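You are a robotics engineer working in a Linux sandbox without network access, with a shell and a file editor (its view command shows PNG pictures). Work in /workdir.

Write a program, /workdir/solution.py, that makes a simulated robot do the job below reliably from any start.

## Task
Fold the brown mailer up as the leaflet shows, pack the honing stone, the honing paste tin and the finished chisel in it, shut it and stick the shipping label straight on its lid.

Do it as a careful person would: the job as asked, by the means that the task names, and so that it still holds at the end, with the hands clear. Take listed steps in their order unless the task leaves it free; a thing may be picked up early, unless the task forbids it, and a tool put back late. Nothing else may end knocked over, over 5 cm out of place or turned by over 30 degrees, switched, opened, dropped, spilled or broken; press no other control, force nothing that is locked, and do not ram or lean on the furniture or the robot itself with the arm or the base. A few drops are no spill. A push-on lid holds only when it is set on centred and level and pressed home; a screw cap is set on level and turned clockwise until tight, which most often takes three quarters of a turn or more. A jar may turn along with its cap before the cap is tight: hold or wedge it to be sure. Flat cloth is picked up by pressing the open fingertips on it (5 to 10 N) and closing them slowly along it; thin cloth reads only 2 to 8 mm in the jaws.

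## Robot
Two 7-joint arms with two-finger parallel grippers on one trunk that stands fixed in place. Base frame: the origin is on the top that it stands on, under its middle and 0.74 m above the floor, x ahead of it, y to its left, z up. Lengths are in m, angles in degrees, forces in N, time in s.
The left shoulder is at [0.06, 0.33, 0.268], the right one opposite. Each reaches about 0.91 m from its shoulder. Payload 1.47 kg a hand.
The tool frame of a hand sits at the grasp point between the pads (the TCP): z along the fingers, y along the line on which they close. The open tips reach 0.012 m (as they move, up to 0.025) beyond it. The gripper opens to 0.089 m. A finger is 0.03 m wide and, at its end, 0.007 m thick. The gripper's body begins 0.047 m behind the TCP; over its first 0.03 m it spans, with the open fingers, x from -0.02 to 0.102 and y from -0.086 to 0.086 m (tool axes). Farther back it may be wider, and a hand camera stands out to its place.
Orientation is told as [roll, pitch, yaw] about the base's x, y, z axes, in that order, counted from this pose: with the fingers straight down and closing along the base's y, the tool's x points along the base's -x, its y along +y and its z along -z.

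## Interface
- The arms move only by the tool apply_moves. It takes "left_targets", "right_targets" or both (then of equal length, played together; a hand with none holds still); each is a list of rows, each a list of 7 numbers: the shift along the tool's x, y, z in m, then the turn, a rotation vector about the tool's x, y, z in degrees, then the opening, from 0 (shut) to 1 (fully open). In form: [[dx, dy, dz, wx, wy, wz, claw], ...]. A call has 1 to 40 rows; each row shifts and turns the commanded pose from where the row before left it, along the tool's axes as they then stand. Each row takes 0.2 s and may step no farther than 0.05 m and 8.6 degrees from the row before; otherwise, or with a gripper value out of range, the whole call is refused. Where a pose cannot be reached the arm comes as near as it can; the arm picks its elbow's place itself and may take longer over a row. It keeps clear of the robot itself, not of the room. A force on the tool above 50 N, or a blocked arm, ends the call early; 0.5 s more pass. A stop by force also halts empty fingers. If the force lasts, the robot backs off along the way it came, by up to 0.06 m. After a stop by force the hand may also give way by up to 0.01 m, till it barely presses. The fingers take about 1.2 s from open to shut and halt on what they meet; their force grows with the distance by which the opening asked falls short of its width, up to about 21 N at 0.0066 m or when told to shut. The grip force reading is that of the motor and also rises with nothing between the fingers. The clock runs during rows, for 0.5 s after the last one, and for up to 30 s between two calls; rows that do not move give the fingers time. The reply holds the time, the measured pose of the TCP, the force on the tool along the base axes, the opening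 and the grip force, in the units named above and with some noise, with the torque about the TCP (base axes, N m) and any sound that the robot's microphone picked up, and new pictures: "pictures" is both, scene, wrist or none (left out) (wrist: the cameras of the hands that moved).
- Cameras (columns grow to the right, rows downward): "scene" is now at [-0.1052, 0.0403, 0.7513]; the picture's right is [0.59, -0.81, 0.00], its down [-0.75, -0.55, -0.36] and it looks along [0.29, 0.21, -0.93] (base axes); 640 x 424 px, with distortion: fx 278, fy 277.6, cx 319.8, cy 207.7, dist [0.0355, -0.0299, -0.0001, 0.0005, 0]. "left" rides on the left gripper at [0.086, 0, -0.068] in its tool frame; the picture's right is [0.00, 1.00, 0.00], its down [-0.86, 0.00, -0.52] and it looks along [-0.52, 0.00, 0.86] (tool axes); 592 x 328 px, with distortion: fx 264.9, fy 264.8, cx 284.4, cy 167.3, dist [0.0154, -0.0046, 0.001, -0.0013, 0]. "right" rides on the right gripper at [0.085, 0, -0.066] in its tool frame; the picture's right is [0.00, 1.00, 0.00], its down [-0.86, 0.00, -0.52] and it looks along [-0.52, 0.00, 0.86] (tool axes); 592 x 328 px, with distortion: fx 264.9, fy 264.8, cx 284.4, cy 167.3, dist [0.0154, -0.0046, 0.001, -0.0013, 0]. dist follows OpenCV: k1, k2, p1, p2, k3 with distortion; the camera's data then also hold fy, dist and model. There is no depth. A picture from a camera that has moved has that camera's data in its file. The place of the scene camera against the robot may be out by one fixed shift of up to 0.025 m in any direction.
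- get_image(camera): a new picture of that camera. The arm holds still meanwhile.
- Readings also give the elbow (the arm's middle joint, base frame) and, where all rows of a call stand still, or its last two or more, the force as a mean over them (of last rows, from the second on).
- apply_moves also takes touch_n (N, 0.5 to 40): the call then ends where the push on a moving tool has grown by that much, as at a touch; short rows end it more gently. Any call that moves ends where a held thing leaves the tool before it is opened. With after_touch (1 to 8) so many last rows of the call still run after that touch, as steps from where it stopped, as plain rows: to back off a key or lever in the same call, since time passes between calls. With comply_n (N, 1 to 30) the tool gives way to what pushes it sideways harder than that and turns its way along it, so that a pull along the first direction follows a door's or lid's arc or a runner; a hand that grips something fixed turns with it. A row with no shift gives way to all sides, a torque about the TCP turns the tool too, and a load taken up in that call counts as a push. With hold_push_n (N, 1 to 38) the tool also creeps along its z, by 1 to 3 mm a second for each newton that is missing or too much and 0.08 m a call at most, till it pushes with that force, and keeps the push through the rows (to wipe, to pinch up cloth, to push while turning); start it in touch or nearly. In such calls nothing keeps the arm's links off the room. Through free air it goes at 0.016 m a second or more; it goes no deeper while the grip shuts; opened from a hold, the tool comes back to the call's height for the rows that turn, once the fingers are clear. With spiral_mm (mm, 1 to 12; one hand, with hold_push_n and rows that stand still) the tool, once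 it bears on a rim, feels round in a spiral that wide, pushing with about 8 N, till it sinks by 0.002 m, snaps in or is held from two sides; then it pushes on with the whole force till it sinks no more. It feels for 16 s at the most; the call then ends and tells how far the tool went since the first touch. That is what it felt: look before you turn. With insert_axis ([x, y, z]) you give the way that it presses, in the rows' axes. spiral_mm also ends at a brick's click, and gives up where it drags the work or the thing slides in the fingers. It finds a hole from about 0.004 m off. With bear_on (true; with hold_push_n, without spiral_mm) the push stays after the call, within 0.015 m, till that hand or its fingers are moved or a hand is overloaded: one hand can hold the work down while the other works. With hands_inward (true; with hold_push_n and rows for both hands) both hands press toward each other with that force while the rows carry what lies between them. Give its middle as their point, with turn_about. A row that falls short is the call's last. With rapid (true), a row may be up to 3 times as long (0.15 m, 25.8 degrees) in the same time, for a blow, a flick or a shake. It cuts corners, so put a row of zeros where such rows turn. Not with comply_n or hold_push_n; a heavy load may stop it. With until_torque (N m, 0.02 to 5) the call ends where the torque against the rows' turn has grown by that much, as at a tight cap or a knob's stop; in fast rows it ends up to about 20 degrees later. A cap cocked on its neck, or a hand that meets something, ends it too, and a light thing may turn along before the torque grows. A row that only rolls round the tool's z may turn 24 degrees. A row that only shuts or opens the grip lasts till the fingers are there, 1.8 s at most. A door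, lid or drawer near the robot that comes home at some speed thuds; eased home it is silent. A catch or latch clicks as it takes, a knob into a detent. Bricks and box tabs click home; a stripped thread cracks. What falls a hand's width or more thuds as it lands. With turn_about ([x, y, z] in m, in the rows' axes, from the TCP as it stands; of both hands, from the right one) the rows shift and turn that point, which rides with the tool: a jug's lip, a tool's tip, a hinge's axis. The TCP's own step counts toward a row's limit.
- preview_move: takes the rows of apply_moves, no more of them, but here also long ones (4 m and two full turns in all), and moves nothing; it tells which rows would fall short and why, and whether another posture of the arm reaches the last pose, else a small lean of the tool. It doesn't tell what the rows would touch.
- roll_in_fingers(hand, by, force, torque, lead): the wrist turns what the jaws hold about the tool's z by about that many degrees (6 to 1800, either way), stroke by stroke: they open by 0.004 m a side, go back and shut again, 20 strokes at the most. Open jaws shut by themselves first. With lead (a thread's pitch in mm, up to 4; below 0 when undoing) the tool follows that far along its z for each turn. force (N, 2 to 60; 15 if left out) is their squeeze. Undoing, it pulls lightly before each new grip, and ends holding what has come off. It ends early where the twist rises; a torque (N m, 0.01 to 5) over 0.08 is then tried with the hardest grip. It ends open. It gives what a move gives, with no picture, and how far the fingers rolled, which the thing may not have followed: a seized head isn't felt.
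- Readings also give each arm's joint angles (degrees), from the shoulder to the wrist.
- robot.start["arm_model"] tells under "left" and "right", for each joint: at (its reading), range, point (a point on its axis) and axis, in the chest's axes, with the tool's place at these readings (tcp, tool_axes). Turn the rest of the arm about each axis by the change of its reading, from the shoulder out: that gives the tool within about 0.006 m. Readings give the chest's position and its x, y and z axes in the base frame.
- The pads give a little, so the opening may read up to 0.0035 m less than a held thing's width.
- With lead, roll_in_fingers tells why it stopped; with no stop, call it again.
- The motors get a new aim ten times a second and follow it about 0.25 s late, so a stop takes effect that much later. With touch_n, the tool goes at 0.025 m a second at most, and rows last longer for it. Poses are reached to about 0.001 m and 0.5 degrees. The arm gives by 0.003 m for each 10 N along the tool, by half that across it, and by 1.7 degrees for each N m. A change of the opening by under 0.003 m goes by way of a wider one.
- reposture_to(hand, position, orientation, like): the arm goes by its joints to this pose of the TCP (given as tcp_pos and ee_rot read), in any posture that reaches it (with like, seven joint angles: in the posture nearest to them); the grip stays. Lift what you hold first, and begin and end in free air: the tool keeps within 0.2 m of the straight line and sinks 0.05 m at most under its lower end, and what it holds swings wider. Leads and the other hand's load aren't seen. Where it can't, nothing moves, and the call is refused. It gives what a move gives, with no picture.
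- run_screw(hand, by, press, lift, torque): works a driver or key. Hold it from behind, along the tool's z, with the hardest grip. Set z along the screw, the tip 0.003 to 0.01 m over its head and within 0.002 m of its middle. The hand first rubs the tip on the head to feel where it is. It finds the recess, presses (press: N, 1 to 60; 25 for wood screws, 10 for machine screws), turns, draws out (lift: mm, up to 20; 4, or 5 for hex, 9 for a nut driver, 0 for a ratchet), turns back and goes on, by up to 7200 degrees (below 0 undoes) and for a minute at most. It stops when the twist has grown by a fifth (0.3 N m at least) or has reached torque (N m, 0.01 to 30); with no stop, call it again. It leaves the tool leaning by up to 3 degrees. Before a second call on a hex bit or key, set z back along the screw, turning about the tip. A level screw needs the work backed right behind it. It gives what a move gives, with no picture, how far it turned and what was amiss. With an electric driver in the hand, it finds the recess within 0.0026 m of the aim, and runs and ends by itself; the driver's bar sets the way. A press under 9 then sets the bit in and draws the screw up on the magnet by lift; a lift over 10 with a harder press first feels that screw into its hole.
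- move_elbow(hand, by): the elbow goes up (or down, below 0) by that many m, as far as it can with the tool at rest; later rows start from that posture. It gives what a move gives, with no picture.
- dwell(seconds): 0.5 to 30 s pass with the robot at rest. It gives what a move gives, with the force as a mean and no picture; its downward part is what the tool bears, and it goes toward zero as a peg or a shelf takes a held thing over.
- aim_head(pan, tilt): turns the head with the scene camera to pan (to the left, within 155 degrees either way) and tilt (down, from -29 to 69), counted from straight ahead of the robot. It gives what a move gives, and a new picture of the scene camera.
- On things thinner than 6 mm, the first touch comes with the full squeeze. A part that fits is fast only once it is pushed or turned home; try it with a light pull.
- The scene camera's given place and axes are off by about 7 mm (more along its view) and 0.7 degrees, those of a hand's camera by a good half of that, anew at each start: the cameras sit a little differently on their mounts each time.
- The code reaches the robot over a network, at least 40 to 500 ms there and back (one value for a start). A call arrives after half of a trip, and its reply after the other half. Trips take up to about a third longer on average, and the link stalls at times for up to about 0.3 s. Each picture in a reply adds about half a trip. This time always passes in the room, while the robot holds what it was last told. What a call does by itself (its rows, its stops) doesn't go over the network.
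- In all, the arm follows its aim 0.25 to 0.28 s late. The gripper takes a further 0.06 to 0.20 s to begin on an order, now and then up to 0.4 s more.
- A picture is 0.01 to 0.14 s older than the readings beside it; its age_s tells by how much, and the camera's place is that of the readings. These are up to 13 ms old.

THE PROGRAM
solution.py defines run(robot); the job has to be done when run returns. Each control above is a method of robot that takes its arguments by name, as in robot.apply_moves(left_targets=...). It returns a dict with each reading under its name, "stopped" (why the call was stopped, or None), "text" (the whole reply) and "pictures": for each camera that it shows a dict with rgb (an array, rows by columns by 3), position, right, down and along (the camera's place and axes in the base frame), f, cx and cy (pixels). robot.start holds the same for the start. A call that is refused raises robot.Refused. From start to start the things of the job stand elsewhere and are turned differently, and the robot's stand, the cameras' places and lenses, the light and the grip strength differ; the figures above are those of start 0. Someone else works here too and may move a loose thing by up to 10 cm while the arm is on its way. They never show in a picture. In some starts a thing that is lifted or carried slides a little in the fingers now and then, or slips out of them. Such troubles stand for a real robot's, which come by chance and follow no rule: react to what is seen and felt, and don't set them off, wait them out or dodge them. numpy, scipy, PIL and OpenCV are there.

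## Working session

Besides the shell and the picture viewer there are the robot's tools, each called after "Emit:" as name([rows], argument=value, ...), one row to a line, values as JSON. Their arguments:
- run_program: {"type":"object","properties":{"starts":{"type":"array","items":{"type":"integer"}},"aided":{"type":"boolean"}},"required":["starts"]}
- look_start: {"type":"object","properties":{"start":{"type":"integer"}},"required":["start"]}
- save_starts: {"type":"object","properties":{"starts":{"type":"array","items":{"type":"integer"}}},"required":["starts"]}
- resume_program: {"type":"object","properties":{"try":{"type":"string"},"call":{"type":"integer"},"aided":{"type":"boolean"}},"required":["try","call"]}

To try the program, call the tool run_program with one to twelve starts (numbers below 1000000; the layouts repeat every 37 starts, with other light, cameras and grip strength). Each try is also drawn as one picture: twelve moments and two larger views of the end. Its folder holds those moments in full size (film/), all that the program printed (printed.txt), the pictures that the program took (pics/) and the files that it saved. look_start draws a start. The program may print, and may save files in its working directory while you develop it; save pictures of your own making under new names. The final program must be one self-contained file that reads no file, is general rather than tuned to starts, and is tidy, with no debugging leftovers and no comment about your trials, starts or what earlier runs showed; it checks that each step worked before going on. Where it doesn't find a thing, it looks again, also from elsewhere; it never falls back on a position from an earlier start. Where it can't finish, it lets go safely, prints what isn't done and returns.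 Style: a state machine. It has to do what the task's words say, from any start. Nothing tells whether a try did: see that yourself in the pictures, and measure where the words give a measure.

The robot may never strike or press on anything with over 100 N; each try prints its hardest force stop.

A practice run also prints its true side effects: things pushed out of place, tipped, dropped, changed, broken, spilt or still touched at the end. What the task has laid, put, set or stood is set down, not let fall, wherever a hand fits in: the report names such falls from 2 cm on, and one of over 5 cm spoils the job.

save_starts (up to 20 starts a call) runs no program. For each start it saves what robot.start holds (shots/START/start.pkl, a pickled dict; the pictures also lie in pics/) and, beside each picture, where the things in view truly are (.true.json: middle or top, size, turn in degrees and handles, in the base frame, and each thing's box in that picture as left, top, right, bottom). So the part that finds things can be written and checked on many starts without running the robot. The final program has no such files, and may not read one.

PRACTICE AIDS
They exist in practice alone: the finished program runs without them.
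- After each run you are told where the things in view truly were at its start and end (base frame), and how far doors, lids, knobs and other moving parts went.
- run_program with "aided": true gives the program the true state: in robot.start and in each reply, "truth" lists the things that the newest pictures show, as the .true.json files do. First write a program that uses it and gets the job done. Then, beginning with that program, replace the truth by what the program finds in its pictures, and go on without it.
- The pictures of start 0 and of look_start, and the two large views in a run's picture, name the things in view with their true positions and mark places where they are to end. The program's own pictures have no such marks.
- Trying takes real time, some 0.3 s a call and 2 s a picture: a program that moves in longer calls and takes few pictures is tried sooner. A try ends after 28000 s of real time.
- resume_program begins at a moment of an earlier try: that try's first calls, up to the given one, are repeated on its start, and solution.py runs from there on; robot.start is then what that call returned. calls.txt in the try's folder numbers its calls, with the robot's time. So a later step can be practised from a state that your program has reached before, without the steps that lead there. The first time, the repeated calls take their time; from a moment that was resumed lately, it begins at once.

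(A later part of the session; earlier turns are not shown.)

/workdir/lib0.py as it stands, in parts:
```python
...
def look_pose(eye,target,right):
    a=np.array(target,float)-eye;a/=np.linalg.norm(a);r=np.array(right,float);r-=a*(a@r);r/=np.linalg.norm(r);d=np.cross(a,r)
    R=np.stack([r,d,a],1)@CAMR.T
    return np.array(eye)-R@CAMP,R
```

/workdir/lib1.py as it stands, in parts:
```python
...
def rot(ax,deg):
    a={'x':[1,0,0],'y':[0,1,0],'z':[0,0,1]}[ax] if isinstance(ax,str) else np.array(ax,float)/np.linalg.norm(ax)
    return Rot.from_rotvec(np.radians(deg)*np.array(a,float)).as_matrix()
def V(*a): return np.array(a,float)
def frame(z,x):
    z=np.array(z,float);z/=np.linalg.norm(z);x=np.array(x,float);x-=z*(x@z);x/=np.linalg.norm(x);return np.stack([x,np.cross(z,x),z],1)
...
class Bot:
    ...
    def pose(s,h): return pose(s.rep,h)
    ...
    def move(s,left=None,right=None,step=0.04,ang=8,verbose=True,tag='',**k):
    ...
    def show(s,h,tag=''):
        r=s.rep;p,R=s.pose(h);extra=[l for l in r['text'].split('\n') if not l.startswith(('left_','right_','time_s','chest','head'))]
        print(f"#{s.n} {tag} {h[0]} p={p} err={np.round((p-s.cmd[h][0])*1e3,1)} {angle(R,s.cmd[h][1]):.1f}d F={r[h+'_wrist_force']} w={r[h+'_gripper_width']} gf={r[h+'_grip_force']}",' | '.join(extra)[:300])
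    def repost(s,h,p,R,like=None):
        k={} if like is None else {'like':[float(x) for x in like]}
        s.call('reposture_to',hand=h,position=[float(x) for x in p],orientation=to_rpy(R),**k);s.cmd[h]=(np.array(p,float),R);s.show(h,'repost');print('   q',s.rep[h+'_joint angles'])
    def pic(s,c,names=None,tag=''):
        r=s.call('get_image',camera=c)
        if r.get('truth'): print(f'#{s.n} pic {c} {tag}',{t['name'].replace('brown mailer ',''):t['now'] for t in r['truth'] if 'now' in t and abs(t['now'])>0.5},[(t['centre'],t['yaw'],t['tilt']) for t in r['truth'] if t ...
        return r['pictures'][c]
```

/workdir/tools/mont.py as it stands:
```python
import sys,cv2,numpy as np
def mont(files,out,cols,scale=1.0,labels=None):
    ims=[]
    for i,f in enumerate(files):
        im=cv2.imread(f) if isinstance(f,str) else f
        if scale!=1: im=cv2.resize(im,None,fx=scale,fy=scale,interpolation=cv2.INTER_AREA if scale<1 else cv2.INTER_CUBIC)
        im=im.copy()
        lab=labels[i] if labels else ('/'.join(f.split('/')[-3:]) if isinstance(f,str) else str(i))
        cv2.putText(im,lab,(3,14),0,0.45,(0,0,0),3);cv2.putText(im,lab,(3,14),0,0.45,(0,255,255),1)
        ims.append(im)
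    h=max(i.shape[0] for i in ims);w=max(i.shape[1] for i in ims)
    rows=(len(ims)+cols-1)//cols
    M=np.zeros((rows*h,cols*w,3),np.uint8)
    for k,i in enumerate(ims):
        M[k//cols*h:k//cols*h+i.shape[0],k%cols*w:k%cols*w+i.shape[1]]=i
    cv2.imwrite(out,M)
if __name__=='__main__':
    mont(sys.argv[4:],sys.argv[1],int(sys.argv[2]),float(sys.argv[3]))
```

View /workdir/v/a.png

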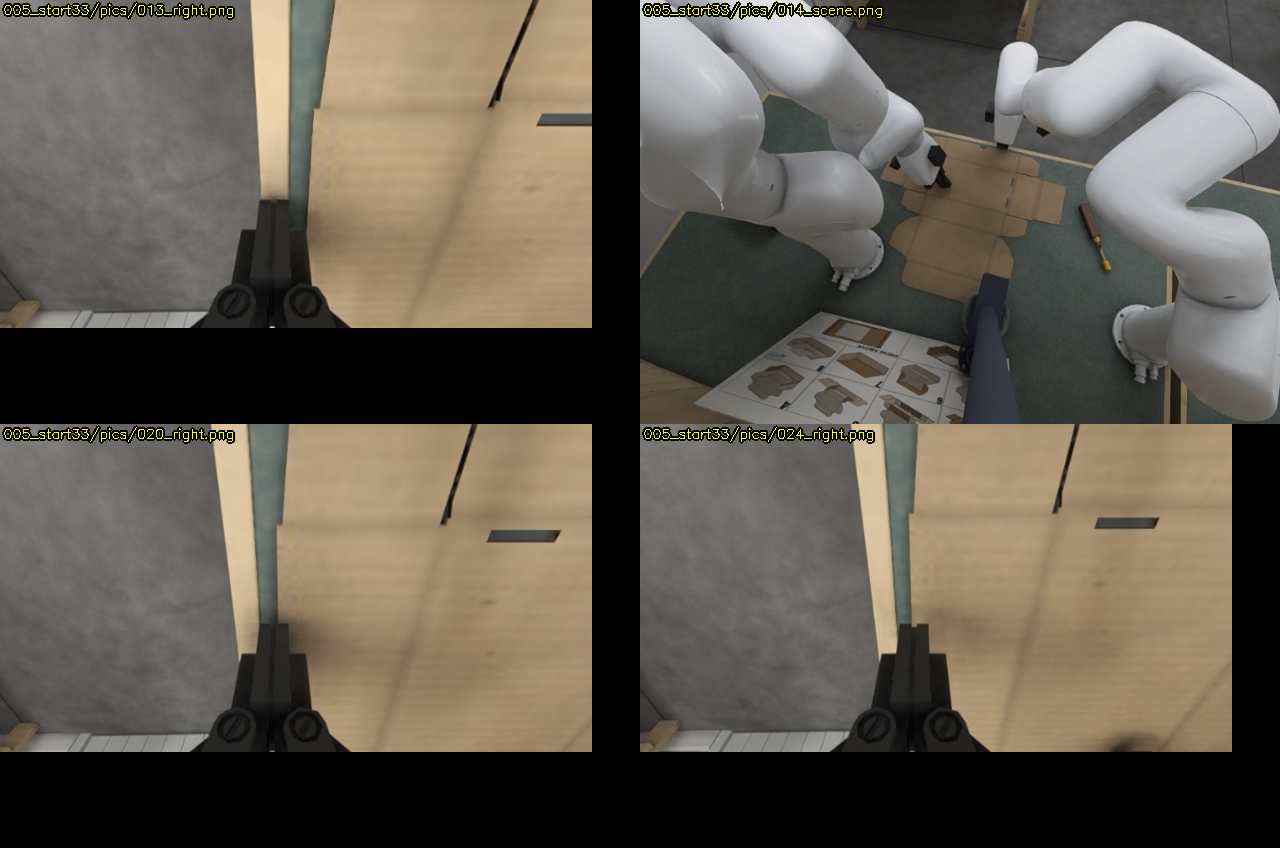

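```bash
cd /workdir; sed -i "s/if not l.startswith(('left_','right_','time_s','chest','head'))\]/if not l.startswith(('left_','right_','time_s','chest','head','left joints','right joints'))]/; s/' | '.join(extra)\[:300\])/' | '.join(e.replace('the force on the tool changed by as much as was asked; the commanded pose now lies on the row\\\\'s line, as far along as the tool got','touch') for e in extra)[:300])/" lib1.py
cat > solution.py <<'E'
import sys; sys.path.insert(0,'/workdir')
from lib1 import *
def run(robot):
    b=Bot(robot)
    q=V(0.30,0.42,0)
    R=frame([0,0,-1],[1,0,0])
    b.repost('left',q+V(0.05,0,0.15),R)
    q=V(0.36,0.44,0)
    for g,ax,angs in ((0,'x',(0,5,10,20,30,45,55)),(0,'y',(10,25,45,-10,-25)),(1,'x',(0,5,10,20)),(0.5,'x',(0,)),(0.75,'x',(0,)),(0.25,'x',(0,))):
        for a in angs:
            R=frame([0,0,-1],[1,0,0])@rot(ax,a)
            z0=0.045 if g<1 else 0.04
            b.move(left=[(q+V(0,0,0.06),R,g),(q+V(0,0,z0),),(None,),(None,),(None,),(None,),(None,)],verbose=False)
            b.move(left=[(q+V(0,0,0.0),)],touch_n=3,step=0.0015,verbose=False)
            p,Rm=b.pose('left')
            b.move(left=[(p-V(0,0,0.002),),(None,),(None,),(None,),(None,)],verbose=False)
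            p2,Rm=b.pose('left')
            print(g,ax,a,'z',p[2],p2[2],'down in tool',Rm.T@V(0,0,-1),b.rep['left_wrist_force'],b.rep['left_gripper_width'])
            b.move(left=[(q+V(0,0,0.06),)],verbose=False)
    R=frame([0,0,-1],[1,0,0])
    b.move(left=[(V(0.36,0.2,0.15),R,0.5)])
    b.repost('right',*look_pose(V(0.50,0.12,0.16),[0.36,0.2,0.135],[0,1,0]))
    b.pic('right')
E
```

```text
(no output)
```

Emit:
run_program(starts=[33])

```text
start 33: the program crashed; ended at 168 s after 79 calls; force stops 0; side effects: none; picture: runs/006_start33/film.png
truly, at the start (base frame, m): brown mailer middle [0.321, 0.116, 0.002], turned 90.0 degrees; honing stone middle [0.418, -0.334, 0.009], turned -102.0 degrees; brown mailer inside top [0.317, 0.116, 0.003], turned 90.0 degrees; honing paste tin middle [0.411, -0.218, 0.009], turned -25.0 degrees; finished chisel middle [0.256, -0.209, 0.01], turned -154.0 degrees; shipping label middle [0.162, 0.565, 0.075], turned 71.0 degrees; brown mailer right front ear middle [0.412, 0.248, 0.002], turned to -0.0 degrees (shut 90.0, open 0.0); brown mailer right outer wall middle [0.321, 0.256, 0.002], turned to 0.0 degrees (shut 90.0, open 0.0); brown mailer right wall top middle [0.321, 0.29, 0.002], turned to 0.0 degrees (shut 90.0, open 0.0); brown mailer left inner wall middle [0.32, -0.094, 0.002], turned to 0.0 degrees (shut 90.0, open 0.0); brown mailer right inner wall middle [0.321, 0.325, 0.002], turned to 0.0 degrees (shut 90.0, open 0.0); brown mailer front wall middle [0.413, 0.115, 0.002], turned to 0.0 degrees (shut 90.0, open 0.0); brown mailer left wall top middle [0.32, -0.059, 0.002], turned to 0.0 degrees (shut 90.0, open 0.0); brown mailer left front ear middle [0.412, -0.017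, 0.002], turned to -0.0 degrees (shut 90.0, open 0.0); brown mailer right back ear middle [0.229, 0.248, 0.002], turned to 0.0 degrees (shut 90.0, open 0.0); brown mailer left outer wall middle [0.32, -0.024, 0.002], turned to 0.0 degrees (shut 90.0, open 0.0)
truly, at the end (base frame, m): brown mailer middle [0.321, 0.116, 0.002], turned 90.0 degrees; honing stone middle [0.418, -0.334, 0.009], turned -102.0 degrees; brown mailer inside top [0.317, 0.116, 0.003], turned 90.0 degrees; honing paste tin middle [0.411, -0.218, 0.009], turned -25.0 degrees; finished chisel middle [0.256, -0.209, 0.01], turned -154.0 degrees; shipping label middle [0.162, 0.565, 0.075], turned 71.0 degrees; brown mailer right outer wall middle [0.321, 0.256, 0.002], turned to 0.0 degrees (shut 90.0, open 0.0); brown mailer right front ear middle [0.412, 0.248, 0.002], turned to -0.0 degrees (shut 90.0, open 0.0); brown mailer right wall top middle [0.321, 0.29, 0.002], turned to 0.0 degrees (shut 90.0, open 0.0); brown mailer front wall middle [0.413, 0.115, 0.002], turned to 0.0 degrees (shut 90.0, open 0.0); brown mailer right inner wall middle [0.321, 0.325, 0.002], turned to 0.0 degrees (shut 90.0, open 0.0); brown mailer right back ear middle [0.229, 0.248, 0.002], turned to 0.0 degrees (shut 90.0, open 0.0); brown mailer back wall middle [0.227, 0.116, 0.002], turned to -0.0 degrees (shut 90.0, open 0.0); brown mailer left front ear middle [0.412, -0.017, 0.002], turned to -0.0 degrees (shut 90.0, open 0.0); brown mailer right lid wing middle [0.135, 0.236, 0.002], turned to 0.0 degrees (shut 90.0, open 0.0); brown mailer left outer wall middle [0.32, -0.024, 0.002], turned to 0.0 degrees (shut 90.0, open 0.0)
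truly, parts that move: brown mailer right front ear turns from 90 (shut) to 0 (open) degrees: -0 at the start, -0 to -0 on the way, -0 at the end; brown mailer right outer wall turns from 90 (shut) to 0 (open) degrees: 0 at the start, 0 to 0 on the way, 0 at the end; brown mailer right wall top turns from 90 (shut) to 0 (open) degrees: 0 at the start, 0 to 0 on the way, 0 at the end; brown mailer left inner wall turns from 90 (shut) to 0 (open) degrees: 0 at the start, 0 to 0 on the way, 0 at the end; brown mailer right inner wall turns from 90 (shut) to 0 (open) degrees: 0 at the start, 0 to 0 on the way, 0 at the end; brown mailer front wall turns from 90 (shut) to 0 (open) degrees: 0 at the start, 0 to 0 on the way, 0 at the end; brown mailer left wall top turns from 90 (shut) to 0 (open) degrees: 0 at the start, 0 to 0 on the way, 0 at the end; brown mailer left front ear turns from 90 (shut) to 0 (open) degrees: -0 at the start, -0 to -0 on the way, -0 at the end
z 0.0234 0.0233 down in tool [-0.0017  0.4985  0.8669] [-2.0, -2.3, 8.4] 0.0001
0 x 45 z 0.0211 0.0211 down in tool [0.0017 0.7059 0.7083] [-1.8, -1.3, 6.9] 0.0001
0 x 55 z 0.0202 0.0202 down in tool [-0.0052  0.8201  0.5721] [-0.4, -0.3, 4.4] 0.0001
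0 y 10 z 0.0266 0.0266 down in tool [-0.1719  0.0017  0.9851] [0.7, -1.0, 5.2] 0.0001
0 y 25 z 0.0282 0.0282 down in tool [-0.421   0.0032  0.907 ] [-1.3, -0.6, 8.2] 0.0001
0 y 45 z 0.0278 0.0278 down in tool [-0.7108 -0.0025  0.7034] [-1.3, -1.6, 6.6] 0.0001
0 y -10 z 0.0265 0.0265 down in tool [0.1736 0.     0.9848] [-2.1, -0.6, 6.6] 0.0001
0 y -25 z 0.0284 0.0284 down in tool [ 0.4179 -0.0032  0.9085] [-2.3, -0.6, 6.7] 0.0001
1 x 0 z 0.0124 0.0122 down in tool [0. 0. 1.] [-1.9, -1.5, 6.9] 0.0894
1 x 5 z 0.0165 0.0158 down in tool [0.0017 0.0767 0.9971] [-0.8, -1.4, 5.4] 0.0889
1 x 10 z 0.021 0.0196 down in tool [-0.0035  0.1685  0.9857] [-0.6, -2.1, 6.2] 0.0889
1 x 20 z 0.0287 0.0272 down in tool [0.     0.3387 0.9409] [0.1, -2.5, 3.8] 0.0892
0.5 x 0 z 0.0238 0.0237 down in tool [0.0017 0.0017 1.    ] [-2.5, 0.1, 6.0] 0.0442
0.75 x 0 z 0.0196 0.0195 down in tool [ 0.     -0.0017  1.    ] [-1.4, -0.6, 2.7] 0.0672
0.25 x 0 z 0.0251 0.025 down in tool [-0.0017  0.      1.    ] [-1.0, -3.6, 6.4] 0.0225
#78  l p=[0.3601 0.2006 0.1512] err=[0.1 0.6 1.2] 0.5d F=[-0.7, 0.1, -0.6] w=0.044 gf=0.0 
Traceback (most recent call last):
  File "solution.py", line 22, in run
    b.repost('right',*look_pose(V(0.50,0.12,0.16),[0.36,0.2,0.135],[0,1,0]))
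    ~~~~~~~~^^^^^^^^^^^^^^^^^^^^^^^^^^^^^^^^^^^^^^^^^^^^^^^^^^^^^^^^^^^^^^^^
  File "/workdir/lib1.py", line 58, in repost
    s.call('reposture_to',hand=h,position=[float(x) for x in p],orientation=to_rpy(R),**k);s.cmd[h]=(np.array(p,float),R);s.show(h,'repost');print('   q',s.rep[h+'_joint angles'])
    ~~~~~~^^^^^^^^^^^^^^^^^^^^^^^^^^^^^^^^^^^^^^^^^^^^^^^^^^^^^^^^^^^^^^^^^^^^^^^^^^^^^^^^
  File "/workdir/lib1.py", line 25, in call
    s.n+=1;return s.take(getattr(s.r,name)(**k))
                         ~~~~~~~~~~~~~~~~~^^^^^
Refused: it found no way there; nothing moved
```

```bash
cd /workdir; head -8 runs/006_start33/printed.txt
```

```text
#1 repost l p=[0.3497 0.42   0.1497] err=[-0.3  0.  -0.3] 0.0d F=[0.1, -0.2, 0.7] w=0.0888 gf=0.1 
   q [-60.0, -36.0, 42.3, 155.0, 28.2, 56.6, -40.0]
0 x 0 z 0.0243 0.0242 down in tool [ 0.0017 -0.0035  1.    ] [-5.1, -2.2, 10.9] 0.0001
0 x 5 z 0.0246 0.0245 down in tool [0.0035 0.0889 0.996 ] [-8.3, -1.6, 16.7] 0.0001
0 x 10 z 0.0248 0.0247 down in tool [0.0017 0.1736 0.9848] [-4.9, -2.2, 9.3] 0.0001
0 x 20 z 0.0244 0.0243 down in tool [0.0017 0.3453 0.9385] [-2.5, -0.8, 9.1] 0.0001
0 x 30 z 0.0234 0.0233 down in tool [-0.0017  0.4985  0.8669] [-2.0, -2.3, 8.4] 0.0001
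0 x 45 z 0.0211 0.0211 down in tool [0.0017 0.7059 0.7083] [-1.8, -1.3, 6.9] 0.0001
```

```bash
cd /workdir
cat >> lib1.py <<'E'
def tipz(g): return float(np.interp(g,[0,.12,.25,.38,.5,.62,.75,.88,1],[24.3,24.9,25.1,24.8,23.8,22.1,19.6,16.2,12.3]))/1000
def tcp(pt,R,g=0,side=0,dz=0,dx=0):
    "TCP such that inner tip edge of finger `side` (+-1 along tool y) is at pt"
    return np.array(pt,float)-R@V(dx,side*g*0.0445,tipz(g)+dz)
def log():
    import sys; sys.stdout=open('log.txt','w',buffering=1)
STILL=[(None,)]*4
E
cat > solution.py <<'E'
import sys; sys.path.insert(0,'/workdir')
from lib1 import *
def run(robot):
    log();b=Bot(robot)
    c=V(0.3205,0.1158,0)
    RL=frame([0,-0.4,-1],[0,1,0]); RR=rot('y',10)@frame([0,0,-1],[0,-1,0])
    g=0.35;side=1 if RR[0,1]>0 else -1
    print(RR,side)
    b.repost('left',tcp(c+V(-0.04,0.08,0.1),RL),RL)
    b.repost('right',tcp(c+V(0.13,-0.05,0.1),RR,g,side),RR)
    b.move(left=[(None,None,0)],right=[(None,None,g)])
    b.move(left=[(tcp(c+V(-0.04,0.08,0.02),RL),)],right=[(tcp(c+V(0.131,-0.05,0.01),RR,g,side),)])
    b.move(left=[(tcp(c+V(-0.04,0.08,-0.005),RL),)],touch_n=4,step=0.002)
    b.move(left=[(b.cmd['left'][0]-V(0,0,0.004),)]+STILL)
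    b.move(right=[(tcp(c+V(0.131,-0.05,-0.005),RR,g,side),)],touch_n=2,step=0.002)
    p=b.cmd['right'][0]
    b.move(right=[(p+V(-0.004,0,-0.0002),)]+STILL)
    b.move(right=[(p+V(-0.02,0,-0.0002),)],touch_n=4,step=0.001)
    b.move(right=STILL);b.pic('right')
    p=b.cmd['right'][0];r=0.0635
    print('tip',p+RR@V(0,side*g*0.0445,tipz(g))-c)
    for a in (0,3,6,10,20,30,45,60,75,90):
        q=p+V(r*(np.cos(np.radians(a))-1)-0.001,0,r*np.sin(np.radians(a))-0.004*min(1,a/60))
        b.move(right=[(q,)]+STILL,step=0.003,tag=str(a))
        if a in(6,20,45,90):b.pic('right')
    b.move(right=[(q+V(0.02,0,0),),(q+V(0.045,0,-0.01),)]+STILL,step=0.005);b.pic('right')
    b.pic('scene')
E
cat > tools/last.sh <<'E'
#!/bin/bash
d=$(ls -d /workdir/runs/* | tail -1); echo $d; cat $d/log.txt
E
chmod +x tools/last.sh
```

```text
(no output)
```

Emit:
run_program(starts=[33], aided=true)

```text
start 33: the program ran to its end; ended at 52 s after 28 calls; force stops 0; side effects: pk box is still touched; picture: runs/007_start33/film.png
truly, at the start (base frame, m): brown mailer middle [0.321, 0.116, 0.002], turned 90.0 degrees; honing stone middle [0.418, -0.334, 0.009], turned -102.0 degrees; brown mailer inside top [0.317, 0.116, 0.003], turned 90.0 degrees; honing paste tin middle [0.411, -0.218, 0.009], turned -25.0 degrees; finished chisel middle [0.256, -0.209, 0.01], turned -154.0 degrees; shipping label middle [0.162, 0.565, 0.075], turned 71.0 degrees; brown mailer right front ear middle [0.412, 0.248, 0.002], turned to -0.0 degrees (shut 90.0, open 0.0); brown mailer right outer wall middle [0.321, 0.256, 0.002], turned to 0.0 degrees (shut 90.0, open 0.0); brown mailer right wall top middle [0.321, 0.29, 0.002], turned to 0.0 degrees (shut 90.0, open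 0.0); brown mailer left inner wall middle [0.32, -0.094, 0.002], turned to 0.0 degrees (shut 90.0, open 0.0); brown mailer right inner wall middle [0.321, 0.325, 0.002], turned to 0.0 degrees (shut 90.0, open 0.0); brown mailer front wall middle [0.413, 0.115, 0.002], turned to 0.0 degrees (shut 90.0, open 0.0); brown mailer left wall top middle [0.32, -0.059, 0.002], turned to 0.0 degrees (shut 90.0, open 0.0); brown mailer left front ear middle [0.412, -0.017, 0.002], turned to -0.0 degrees (shut 90.0, open 0.0); brown mailer right back ear middle [0.229, 0.248, 0.002], turned to 0.0 degrees (shut 90.0, open 0.0); brown mailer left outer wall middle [0.32, -0.024, 0.002], turned to 0.0 degrees (shut 90.0, open 0.0)
truly, at the end (base frame, m): brown mailer middle [0.315, 0.116, 0.002], turned 89.0 degrees; honing stone middle [0.418, -0.334, 0.009], turned -102.0 degrees; brown mailer inside top [0.311, 0.116, 0.003], turned 89.0 degrees; honing paste tin middle [0.411, -0.218, 0.009], turned -25.0 degrees; finished chisel middle [0.256, -0.209, 0.01], turned -154.0 degrees; shipping label middle [0.162, 0.565, 0.075], turned 71.0 degrees; brown mailer right outer wall middle [0.317, 0.256, 0.002], turned to 0.0 degrees (shut 90.0, open 0.0); brown mailer right back ear middle [0.225, 0.25, 0.002], turned to 0.0 degrees (shut 90.0, open 0.0); brown mailer front wall middle [0.407, 0.114, 0.002], turned to 0.0 degrees (shut 90.0, open 0.0); brown mailer right wall top middle [0.318, 0.291, 0.002], turned to -0.0 degrees (shut 90.0, open 0.0); brown mailer back wall middle [0.221, 0.117, 0.002], turned to 0.0 degrees (shut 90.0, open 0.0); brown mailer left front ear middle [0.404, -0.018, 0.002], turned to -0.0 degrees (shut 90.0, open 0.0); brown mailer right inner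 wall middle [0.318, 0.325, 0.002], turned to -0.0 degrees (shut 90.0, open 0.0); brown mailer right front ear middle [0.408, 0.247, 0.002], turned to 0.0 degrees (shut 90.0, open 0.0); brown mailer left outer wall middle [0.312, -0.024, 0.002], turned to -0.0 degrees (shut 90.0, open 0.0); brown mailer right lid wing middle [0.131, 0.239, 0.002], turned to 0.0 degrees (shut 90.0, open 0.0)
truly, parts that move: brown mailer right front ear turns from 90 (shut) to 0 (open) degrees: -0 at the start, -0 to -0 on the way, 0 at the end; brown mailer right outer wall turns from 90 (shut) to 0 (open) degrees: 0 at the start, 0 to 0 on the way, 0 at the end; brown mailer right wall top turns from 90 (shut) to 0 (open) degrees: 0 at the start, 0 to 0 on the way, -0 at the end; brown mailer left inner wall turns from 90 (shut) to 0 (open) degrees: 0 at the start, 0 to 0 on the way, 0 at the end; brown mailer right inner wall turns from 90 (shut) to 0 (open) degrees: 0 at the start, 0 to 0 on the way, -0 at the end; brown mailer front wall turns from 90 (shut) to 0 (open) degrees: 0 at the start, 0 to 0 on the way, 0 at the end; brown mailer left wall top turns from 90 (shut) to 0 (open) degrees: 0 at the start, 0 to 0 on the way, 0 at the end; brown mailer left front ear turns from 90 (shut) to 0 (open) degrees: -0 at the start, -0 to -0 on the way, -0 at the end
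```

```bash
cd /workdir; tools/last.sh; d=$(ls -d runs/* | tail -1); python3 tools/mont.py v/a.png 3 0.8 $(ls $d/pics/*.png | sed -n '4,9p')
```

```text
/workdir/runs/007_start33
[[ 0.     -0.9848 -0.1736]
 [-1.      0.      0.    ]
 [ 0.      0.1736 -0.9848]] -1
#1 repost l p=[0.2809 0.2051 0.1224] err=[ 0.4  0.3 -0.2] 0.2d F=[0.4, -0.1, 0.7] w=0.0888 gf=0.1 
   q [-25.3, -52.9, 41.0, 169.6, 58.9, 69.4, 62.8]
#2 repost r p=[0.4395 0.0657 0.1268] err=[ 0.  -0.1 -0.4] 0.2d F=[-0.4, -0.2, 0.2] w=0.0889 gf=0.1 
   q [77.0, 32.9, -41.3, 96.6, 29.6, 69.0, 115.6]
#3  l p=[0.2808 0.2049 0.1223] err=[ 0.3  0.1 -0.3] 0.0d F=[-0.1, -0.2, 0.2] w=0.0 gf=20.7 
#3  r p=[0.4394 0.0658 0.1268] err=[-0.1  0.  -0.4] 0.2d F=[1.1, 0.1, 0.7] w=0.0306 gf=0.1 
#4  l p=[0.2805 0.205  0.0415] err=[ 0.   0.2 -1.1] 0.2d F=[-0.2, -0.2, -0.2] w=0.0 gf=20.6 
#4  r p=[0.4397 0.0656 0.0372] err=[-0.8 -0.2  0. ] 0.2d F=[0.2, -0.3, 0.1] w=0.0306 gf=0.1 
#5  l p=[0.2806 0.2048 0.0315] err=[ 0.1 -0.  13.9] 0.1d F=[-0.7, 1.1, 0.0] w=0.0 gf=21.2 stopped in row 7 (left hand): touch
#6  l p=[0.2809 0.2048 0.0308] err=[0.3 0.  3.3] 0.1d F=[-4.7, -0.4, 15.3] w=0.0 gf=22.2 
#7  r p=[0.4391 0.0645 0.0282] err=[-1.4 -1.3  6. ] 0.1d F=[0.0, 0.3, 0.6] w=0.0306 gf=0.1 stopped in row 8 (right hand): touch
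#8  r p=[0.4345 0.0654 0.0281] err=[-0.6  0.9  0.1] 0.1d F=[0.1, 0.3, 1.0] w=0.0306 gf=0.1 
#9  r p=[0.4274 0.0652 0.028 ] err=[8.3 0.7 0. ] 0.1d F=[-0.4, 0.4, 0.1] w=0.0306 gf=0.1 stopped in row 9 (right hand): touch
#10  r p=[0.4285 0.0644 0.028 ] err=[ 1.1 -0.8  0. ] 0.1d F=[-0.7, 0.1, 0.3] w=0.0306 gf=0.1 
#11 pic right  {} [([0.315, 0.116, 0.002], 89.0, 0)]
tip [ 0.1179 -0.0506  0.0008]
#12 0 r p=[0.427 0.065 0.028] err=[ 0.6 -0.2  0. ] 0.1d F=[0.3, -0.4, 1.6] w=0.0306 gf=0.2 
#13 3 r p=[0.4274 0.065  0.0313] err=[ 1.1 -0.2  0.2] 0.1d F=[-0.1, 0.2, -0.3] w=0.0306 gf=0.0 
#14 6 r p=[0.4275 0.065  0.0333] err=[ 1.4 -0.2 -0.9] 0.1d F=[-0.1, -0.7, -0.2] w=0.0306 gf=0.1 
#15 pic right  {} [([0.315, 0.116, 0.002], 89.0, 0)]
#16 10 r p=[0.4256 0.0646 0.0378] err=[ 0.2 -0.6 -0.6] 0.1d F=[0.0, 0.2, -0.3] w=0.0306 gf=0.0 
#17 20 r p=[0.4236 0.065  0.0485] err=[ 1.  -0.2  0.1] 0.1d F=[-0.7, 0.2, -0.5] w=0.0306 gf=0.1 
#18 pic right  {} [([0.315, 0.116, 0.002], 89.0, 0)]
#19 30 r p=[0.4193 0.0645 0.0575] err=[ 1.4 -0.7 -0.2] 0.1d F=[-0.3, -0.1, -0.6] w=0.0306 gf=0.3 
#20 45 r p=[0.4095 0.0649 0.0688] err=[ 1.7 -0.3 -1.1] 0.1d F=[-0.2, -0.5, 0.0] w=0.0306 gf=0.0 
#21 pic right  {} [([0.315, 0.116, 0.002], 89.0, 0)]
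#22 60 r p=[0.3968 0.0647 0.078 ] err=[ 2.1 -0.5 -1. ] 0.1d F=[0.2, 0.0, 0.0] w=0.0306 gf=0.0 
#23 75 r p=[0.3805 0.0646 0.085 ] err=[ 1.2 -0.6 -0.3] 0.1d F=[0.8, -1.4, -0.6] w=0.0306 gf=0.0 
#24 90 r p=[0.3633 0.0646 0.0867] err=[ 0.4 -0.6 -0.8] 0.1d F=[0.2, 0.6, 0.8] w=0.0306 gf=0.0 
#25 pic right  {} [([0.315, 0.116, 0.002], 89.0, 0)]
#26  r p=[0.4096 0.0647 0.0769] err=[ 1.7 -0.5 -0.6] 0.1d F=[-1.1, -0.7, 0.4] w=0.0306 gf=0.1 
#27 pic right  {} [([0.315, 0.116, 0.002], 89.0, 0)]
#28 pic scene  {} [([0.315, 0.116, 0.002], 89.0, 0)]
```

View /workdir/v/a.png

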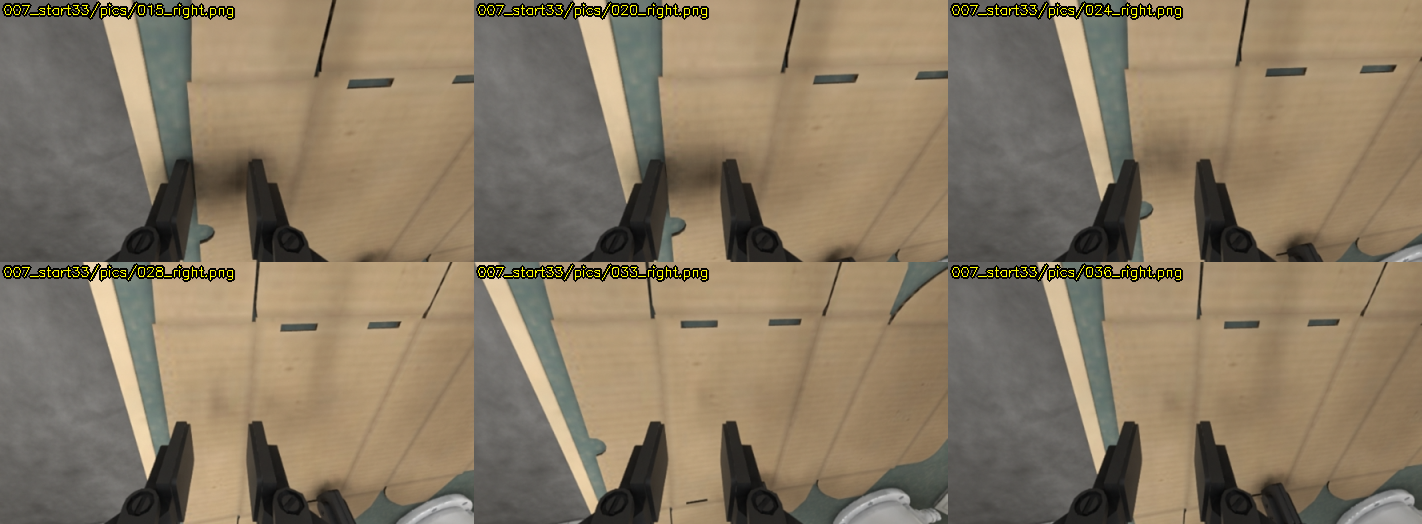

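```bash
cd /workdir; cat > solution.py <<'E'
import sys; sys.path.insert(0,'/workdir')
from lib1 import *
def run(robot):
    log();b=Bot(robot)
    c=V(0.3205,0.1158,0)
    RL=frame([0,0,-1],[0,1,0]); RR=rot('y',-10)@frame([0,0,-1],[0,-1,0])
    RR=rot('y',8)@frame([0,0,-1],[0,-1,0])
    g=0.35;side=1 if RR[0,1]>0 else -1
    hp=c+V(-0.055,0.03,0)
    b.repost('left',tcp(hp+V(0,0,0.1),RL),RL)
    b.move(left=[(None,None,0)],right=[(None,None,g)])
    b.repost('right',tcp(c+V(0.13,-0.03,0.1),RR,g,side),RR)
    b.move(left=[(tcp(hp+V(0,0,0.012),RL),)],right=[(tcp(c+V(0.131,-0.03,0.01),RR,g,side),)])
    b.move(left=[(tcp(hp+V(0,0,-0.005),RL),)],touch_n=4,step=0.002)
    b.move(left=[(b.cmd['left'][0]-V(0,0,0.006),)]+STILL)
    b.move(right=[(tcp(c+V(0.131,-0.03,-0.005),RR,g,side),)],touch_n=2,step=0.002)
    b.pic('right')
    p=b.cmd['right'][0]
    for i in range(3,10):
        b.move(right=[(p+V(-0.001*i,0,0),)]+STILL);print('    tip',b.pose('right')[0]+RR@V(0,side*g*0.0445,tipz(g))-c,b.rep['left_wrist_force'],b.rep['left_tcp_pos'])
        if b.rep['right_wrist_force'][0]>5: break
    b.pic('right')
    p=b.cmd['right'][0];r=0.0635
    for a in (3,6,10,20,30,45,60,75,90):
        q=p+V(r*(np.cos(np.radians(a))-1),0,r*np.sin(np.radians(a))-0.004*min(1,a/60))
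        b.move(right=[(q,)]+STILL,step=0.003,tag=str(a))
        if a in(6,20,45,90):b.pic('right')
    b.move(right=[(q+V(0.02,0,0),),(q+V(0.045,0,-0.01),)]+STILL,step=0.005);b.pic('right')
    b.pic('scene')
E
```

```text
(no output)
```

Emit:
run_program(starts=[33], aided=true)

```text
start 33: the program ran to its end; ended at 57 s after 32 calls; force stops 0; side effects: pk box is still touched; picture: runs/008_start33/film.png
truly, at the start (base frame, m): brown mailer middle [0.321, 0.116, 0.002], turned 90.0 degrees; honing stone middle [0.418, -0.334, 0.009], turned -102.0 degrees; brown mailer inside top [0.317, 0.116, 0.003], turned 90.0 degrees; honing paste tin middle [0.411, -0.218, 0.009], turned -25.0 degrees; finished chisel middle [0.256, -0.209, 0.01], turned -154.0 degrees; shipping label middle [0.162, 0.565, 0.075], turned 71.0 degrees; brown mailer right front ear middle [0.412, 0.248, 0.002], turned to -0.0 degrees (shut 90.0, open 0.0); brown mailer right outer wall middle [0.321, 0.256, 0.002], turned to 0.0 degrees (shut 90.0, open 0.0); brown mailer right wall top middle [0.321, 0.29, 0.002], turned to 0.0 degrees (shut 90.0, open 0.0); brown mailer left inner wall middle [0.32, -0.094, 0.002], turned to 0.0 degrees (shut 90.0, open 0.0); brown mailer right inner wall middle [0.321, 0.325, 0.002], turned to 0.0 degrees (shut 90.0, open 0.0); brown mailer front wall middle [0.413, 0.115, 0.002], turned to 0.0 degrees (shut 90.0, open 0.0); brown mailer left wall top middle [0.32, -0.059, 0.002], turned to 0.0 degrees (shut 90.0, open 0.0); brown mailer left front ear middle [0.412, -0.017, 0.002], turned to -0.0 degrees (shut 90.0, open 0.0); brown mailer right back ear middle [0.229, 0.248, 0.002], turned to 0.0 degrees (shut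 90.0, open 0.0); brown mailer left outer wall middle [0.32, -0.024, 0.002], turned to 0.0 degrees (shut 90.0, open 0.0)
truly, at the end (base frame, m): brown mailer middle [0.317, 0.115, 0.002], turned 90.0 degrees; brown mailer inside top [0.313, 0.115, 0.003], turned 90.0 degrees; honing paste tin middle [0.411, -0.218, 0.009], turned -25.0 degrees; finished chisel middle [0.256, -0.209, 0.01], turned -154.0 degrees; shipping label middle [0.162, 0.565, 0.075], turned 71.0 degrees; brown mailer back wall middle [0.224, 0.116, 0.002], turned to 0.0 degrees (shut 90.0, open 0.0); brown mailer front wall middle [0.41, 0.114, 0.002], turned to 0.1 degrees (shut 90.0, open 0.0); brown mailer right back ear middle [0.226, 0.248, 0.002], turned to 0.0 degrees (shut 90.0, open 0.0); brown mailer right outer wall middle [0.318, 0.255, 0.002], turned to 0.0 degrees (shut 90.0, open 0.0); brown mailer left front ear middle [0.408, -0.018, 0.002], turned to -0.0 degrees (shut 90.0, open 0.0); brown mailer lid middle [0.133, 0.116, 0.002], turned to -0.0 degrees (shut 90.0, open 0.0); brown mailer right wall top middle [0.318, 0.29, 0.002], turned to -0.0 degrees (shut 90.0, open 0.0); brown mailer left outer wall middle [0.316, -0.025, 0.002], turned to 0.0 degrees (shut 90.0, open 0.0); brown mailer right lid wing middle [0.133, 0.237, 0.002], turned to 0.0 degrees (shut 90.0, open 0.0); brown mailer left back ear middle [0.225, -0.017, 0.002], turned to 0.0 degrees (shut 90.0, open 0.0); brown mailer right front ear middle [0.41, 0.247, 0.002], turned to -0.0 degrees (shut 90.0, open 0.0)
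truly, parts that move: brown mailer right front ear turns from 90 (shut) to 0 (open) degrees: -0 at the start, -0 to -0 on the way, -0 at the end; brown mailer right outer wall turns from 90 (shut) to 0 (open) degrees: 0 at the start, 0 to 0 on the way, 0 at the end; brown mailer right wall top turns from 90 (shut) to 0 (open) degrees: 0 at the start, 0 to 0 on the way, -0 at the end; brown mailer left inner wall turns from 90 (shut) to 0 (open) degrees: 0 at the start, 0 to 0 on the way, 0 at the end; brown mailer right inner wall turns from 90 (shut) to 0 (open) degrees: 0 at the start, 0 to 0 on the way, 0 at the end; brown mailer front wall turns from 90 (shut) to 0 (open) degrees: 0 at the start, 0 to 0.1 on the way, 0.1 at the end; brown mailer left wall top turns from 90 (shut) to 0 (open) degrees: 0 at the start, 0 to 0 on the way, 0 at the end; brown mailer left front ear turns from 90 (shut) to 0 (open) degrees: -0 at the start, -0 to -0 on the way, -0 at the end
```

```bash
cd /workdir; tools/last.sh; d=$(ls -d runs/* | tail -1); python3 tools/mont.py v/a.png 3 0.7 $(ls $d/pics/*.png | sed -n '5,10p')
```

```text
/workdir/runs/008_start33
#1 repost l p=[0.2657 0.1456 0.124 ] err=[ 0.2 -0.2 -0.3] 0.1d F=[0.4, -0.1, 0.7] w=0.0888 gf=0.1 
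   q [-12.6, -50.5, 56.0, 160.1, 45.9, 63.2, 95.6]
#2  l p=[0.2653 0.1455 0.1248] err=[-0.2 -0.3  0.5] 0.1d F=[0.3, 0.1, 0.0] w=0.0 gf=20.8 
#2  r p=[ 0.4268 -0.1791  0.2818] err=[ 0.   0.  -0.2] 0.0d F=[-0.2, 0.2, 0.5] w=0.0309 gf=0.1 
#3 repost r p=[0.4387 0.0859 0.1264] err=[ 0.2  0.1 -0.4] 0.2d F=[0.1, 0.7, -0.2] w=0.0309 gf=0.0 
   q [79.4, 34.8, -42.5, 94.7, 30.4, 67.8, 117.0]
#4  l p=[0.2649 0.1449 0.0351] err=[-0.6 -0.9 -1.2] 0.2d F=[0.0, 0.0, -0.2] w=0.0 gf=20.7 
#4  r p=[0.4382 0.0847 0.0364] err=[-1.3 -1.1 -0.4] 0.2d F=[0.2, -0.5, -0.2] w=0.0309 gf=0.1 
#5  l p=[0.2644 0.146  0.0276] err=[-1.1  0.2  8.3] 0.1d F=[-0.2, -0.1, 0.3] w=0.0 gf=21.9 stopped in row 6 (left hand): touch
#6  l p=[0.2661 0.1454 0.027 ] err=[ 1.7 -0.6  5.4] 0.3d F=[-7.7, 5.7, 25.2] w=0.0 gf=22.2 
#7  r p=[0.4379 0.0852 0.0276] err=[-1.6 -0.6  5.8] 0.3d F=[-0.4, 0.1, 1.4] w=0.0309 gf=0.1 stopped in row 7 (right hand): touch
#8 pic right  {} [([0.322, 0.115, 0.002], 90.0, 0)]
#9  r p=[0.4344 0.0853 0.0277] err=[-0.5  0.1  0.1] 0.0d F=[-0.6, -0.3, 0.4] w=0.0309 gf=0.1 
    tip [ 0.1259 -0.0305  0.0009] [0.2, 0.2, 2.1] [0.2663, 0.1453, 0.0274]
#10  r p=[0.4344 0.0853 0.0277] err=[0.5 0.1 0.1] 0.1d F=[0.2, 0.4, -0.6] w=0.0309 gf=0.0 
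    tip [ 0.1259 -0.0305  0.0009] [0.4, 0.1, 1.3] [0.2663, 0.1453, 0.0274]
#11  r p=[0.4333 0.0848 0.0276] err=[ 0.4 -0.4  0. ] 0.1d F=[1.4, 0.3, -0.1] w=0.0312 gf=0.3 
    tip [ 0.1248 -0.031   0.0008] [0.2, 0.5, 1.8] [0.2663, 0.1452, 0.0274]
#12  r p=[0.4317 0.0853 0.0277] err=[-0.2  0.1  0.1] 0.1d F=[0.3, 1.6, -0.2] w=0.0312 gf=0.1 
    tip [ 0.1232 -0.0305  0.0009] [0.5, -0.3, 1.6] [0.2663, 0.1453, 0.0274]
#13  r p=[0.431  0.0851 0.0277] err=[ 0.1 -0.1  0.1] 0.1d F=[1.5, -0.7, -0.4] w=0.0312 gf=0.8 
    tip [ 0.1225 -0.0307  0.0009] [-1.4, -0.3, 2.0] [0.2662, 0.1452, 0.0274]
#14  r p=[0.4297 0.086  0.028 ] err=[-0.2  0.8  0.4] 0.1d F=[0.7, -0.8, 0.1] w=0.0312 gf=0.3 
    tip [ 0.1212 -0.0298  0.0012] [-0.1, -0.2, 2.2] [0.2663, 0.1453, 0.0274]
#15  r p=[0.4292 0.0843 0.0276] err=[ 0.3 -0.9  0. ] 0.1d F=[1.4, 0.0, -0.5] w=0.0309 gf=0.1 
    tip [ 0.1207 -0.0315  0.0008] [-1.2, -0.7, 1.8] [0.2662, 0.1452, 0.0274]
#16 pic right  {} [([0.317, 0.115, 0.002], 90.0, 0)]
#17 3 r p=[0.4284 0.0845 0.0304] err=[-0.4 -0.7 -0.3] 0.1d F=[1.2, -0.7, 0.2] w=0.0309 gf=0.0 
#18 6 r p=[0.4288 0.0848 0.0337] err=[ 0.2 -0.4 -0.1] 0.1d F=[-1.0, -0.2, 0.0] w=0.0309 gf=0.1 
#19 pic right  {} [([0.317, 0.115, 0.002], 90.0, 0)]
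#20 10 r p=[0.428  0.0843 0.0373] err=[ 0.1 -0.9 -0.7] 0.1d F=[-0.7, -0.2, -0.5] w=0.0309 gf=0.1 
#21 20 r p=[0.4254 0.0847 0.0476] err=[ 0.3 -0.5 -0.4] 0.1d F=[-0.4, 0.2, 0.8] w=0.0309 gf=0.0 
#22 pic right  {} [([0.317, 0.115, 0.002], 90.0, 0)]
#23 30 r p=[0.4203 0.0843 0.0573] err=[-0.1 -0.9 -0. ] 0.1d F=[-0.1, 0.8, -1.4] w=0.0309 gf=0.1 
#24 45 r p=[0.41   0.0845 0.0691] err=[-0.3 -0.7 -0.4] 0.1d F=[-0.8, 0.2, 0.6] w=0.0309 gf=0.1 
#25 pic right  {} [([0.317, 0.115, 0.002], 90.0, 0)]
#26 60 r p=[0.3972 0.0845 0.0779] err=[ 0.  -0.7 -0.7] 0.1d F=[-0.2, -1.1, -0.7] w=0.0309 gf=0.0 
#27 75 r p=[0.3811 0.085  0.0849] err=[-0.7 -0.2 -0. ] 0.1d F=[-0.7, -0.6, 0.5] w=0.0309 gf=0.1 
#28 90 r p=[0.3648 0.084  0.088 ] err=[-0.6 -1.2  0.9] 0.1d F=[-0.3, -0.1, 0.4] w=0.0309 gf=0.1 
#29 pic right  {} [([0.317, 0.115, 0.002], 90.0, 0)]
#30  r p=[0.4114 0.0846 0.0774] err=[ 1.  -0.6  0.3] 0.1d F=[-0.3, 0.3, 0.4] w=0.0309 gf=0.0 
#31 pic right  {} [([0.317, 0.115, 0.002], 90.0, 0)]
#32 pic scene  {} [([0.317, 0.115, 0.002], 90.0, 0)]
```

View /workdir/v/a.png

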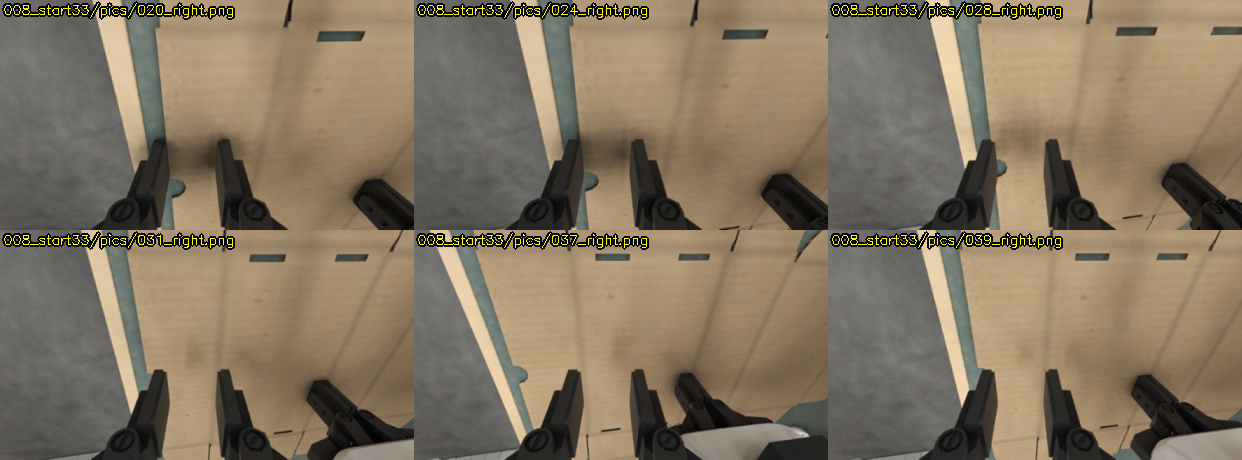

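```bash
cd /workdir; python3 - <<'E'
s=open('solution.py').read()
s=s.replace("b.move(left=[(b.cmd['left'][0]-V(0,0,0.006),)]+STILL)","b.move(left=STILL*2,hold_push_n=20,bear_on=True)")
open('solution.py','w').write(s)
E
```

```text
(no output)
```

Emit:
run_program(starts=[33], aided=true)

```text
start 33: the program ran to its end; ended at 58 s after 32 calls; force stops 0; side effects: pk box is still touched; picture: runs/009_start33/film.png
truly, at the start (base frame, m): brown mailer middle [0.321, 0.116, 0.002], turned 90.0 degrees; honing stone middle [0.418, -0.334, 0.009], turned -102.0 degrees; brown mailer inside top [0.317, 0.116, 0.003], turned 90.0 degrees; honing paste tin middle [0.411, -0.218, 0.009], turned -25.0 degrees; finished chisel middle [0.256, -0.209, 0.01], turned -154.0 degrees; shipping label middle [0.162, 0.565, 0.075], turned 71.0 degrees; brown mailer right front ear middle [0.412, 0.248, 0.002], turned to -0.0 degrees (shut 90.0, open 0.0); brown mailer right outer wall middle [0.321, 0.256, 0.002], turned to 0.0 degrees (shut 90.0, open 0.0); brown mailer right wall top middle [0.321, 0.29, 0.002], turned to 0.0 degrees (shut 90.0, open 0.0); brown mailer left inner wall middle [0.32, -0.094, 0.002], turned to 0.0 degrees (shut 90.0, open 0.0); brown mailer right inner wall middle [0.321, 0.325, 0.002], turned to 0.0 degrees (shut 90.0, open 0.0); brown mailer front wall middle [0.413, 0.115, 0.002], turned to 0.0 degrees (shut 90.0, open 0.0); brown mailer left wall top middle [0.32, -0.059, 0.002], turned to 0.0 degrees (shut 90.0, open 0.0); brown mailer left front ear middle [0.412, -0.017, 0.002], turned to -0.0 degrees (shut 90.0, open 0.0); brown mailer right back ear middle [0.229, 0.248, 0.002], turned to 0.0 degrees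 (shut 90.0, open 0.0); brown mailer left outer wall middle [0.32, -0.024, 0.002], turned to 0.0 degrees (shut 90.0, open 0.0)
truly, at the end (base frame, m): brown mailer middle [0.32, 0.114, 0.002], turned 89.0 degrees; brown mailer inside top [0.316, 0.114, 0.003], turned 89.0 degrees; honing paste tin middle [0.411, -0.218, 0.009], turned -25.0 degrees; finished chisel middle [0.256, -0.209, 0.01], turned -154.0 degrees; shipping label middle [0.162, 0.565, 0.075], turned 71.0 degrees; brown mailer back wall middle [0.227, 0.115, 0.002], turned to 0.0 degrees (shut 90.0, open 0.0); brown mailer front wall middle [0.412, 0.113, 0.009], turned to 13.3 degrees (shut 90.0, open 0.0); brown mailer right back ear middle [0.23, 0.248, 0.002], turned to 0.1 degrees (shut 90.0, open 0.0); brown mailer left front ear middle [0.409, -0.02, 0.009], turned to -0.0 degrees (shut 90.0, open 0.0); brown mailer right outer wall middle [0.322, 0.254, 0.002], turned to 0.7 degrees (shut 90.0, open 0.0); brown mailer lid middle [0.136, 0.116, 0.002], turned to 0.0 degrees (shut 90.0, open 0.0); brown mailer right wall top middle [0.323, 0.289, 0.002], turned to -0.0 degrees (shut 90.0, open 0.0); brown mailer right lid wing middle [0.137, 0.237, 0.002], turned to 0.0 degrees (shut 90.0, open 0.0); brown mailer left outer wall middle [0.318, -0.026, 0.002], turned to 0.8 degrees (shut 90.0, open 0.0); brown mailer left back ear middle [0.227, -0.017, 0.002], turned to 0.0 degrees (shut 90.0, open 0.0); brown mailer right front ear middle [0.413, 0.245, 0.009], turned to -0.0 degrees (shut 90.0, open 0.0)
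truly, parts that move: brown mailer right front ear turns from 90 (shut) to 0 (open) degrees: -0 at the start, -0 to -0 on the way, -0 at the end; brown mailer right outer wall turns from 90 (shut) to 0 (open) degrees: 0 at the start, 0 to 1.3 on the way, 0.7 at the end; brown mailer right wall top turns from 90 (shut) to 0 (open) degrees: 0 at the start, 0 to 0 on the way, -0 at the end; brown mailer left inner wall turns from 90 (shut) to 0 (open) degrees: 0 at the start, 0 to 0 on the way, 0 at the end; brown mailer right inner wall turns from 90 (shut) to 0 (open) degrees: 0 at the start, 0 to 0 on the way, 0 at the end; brown mailer front wall turns from 90 (shut) to 0 (open) degrees: 0 at the start, 0 to 35 on the way, 13.3 at the end; brown mailer left wall top turns from 90 (shut) to 0 (open) degrees: 0 at the start, 0 to 0 on the way, 0 at the end; brown mailer left front ear turns from 90 (shut) to 0 (open) degrees: -0 at the start, -0 to -0 on the way, -0 at the end
```

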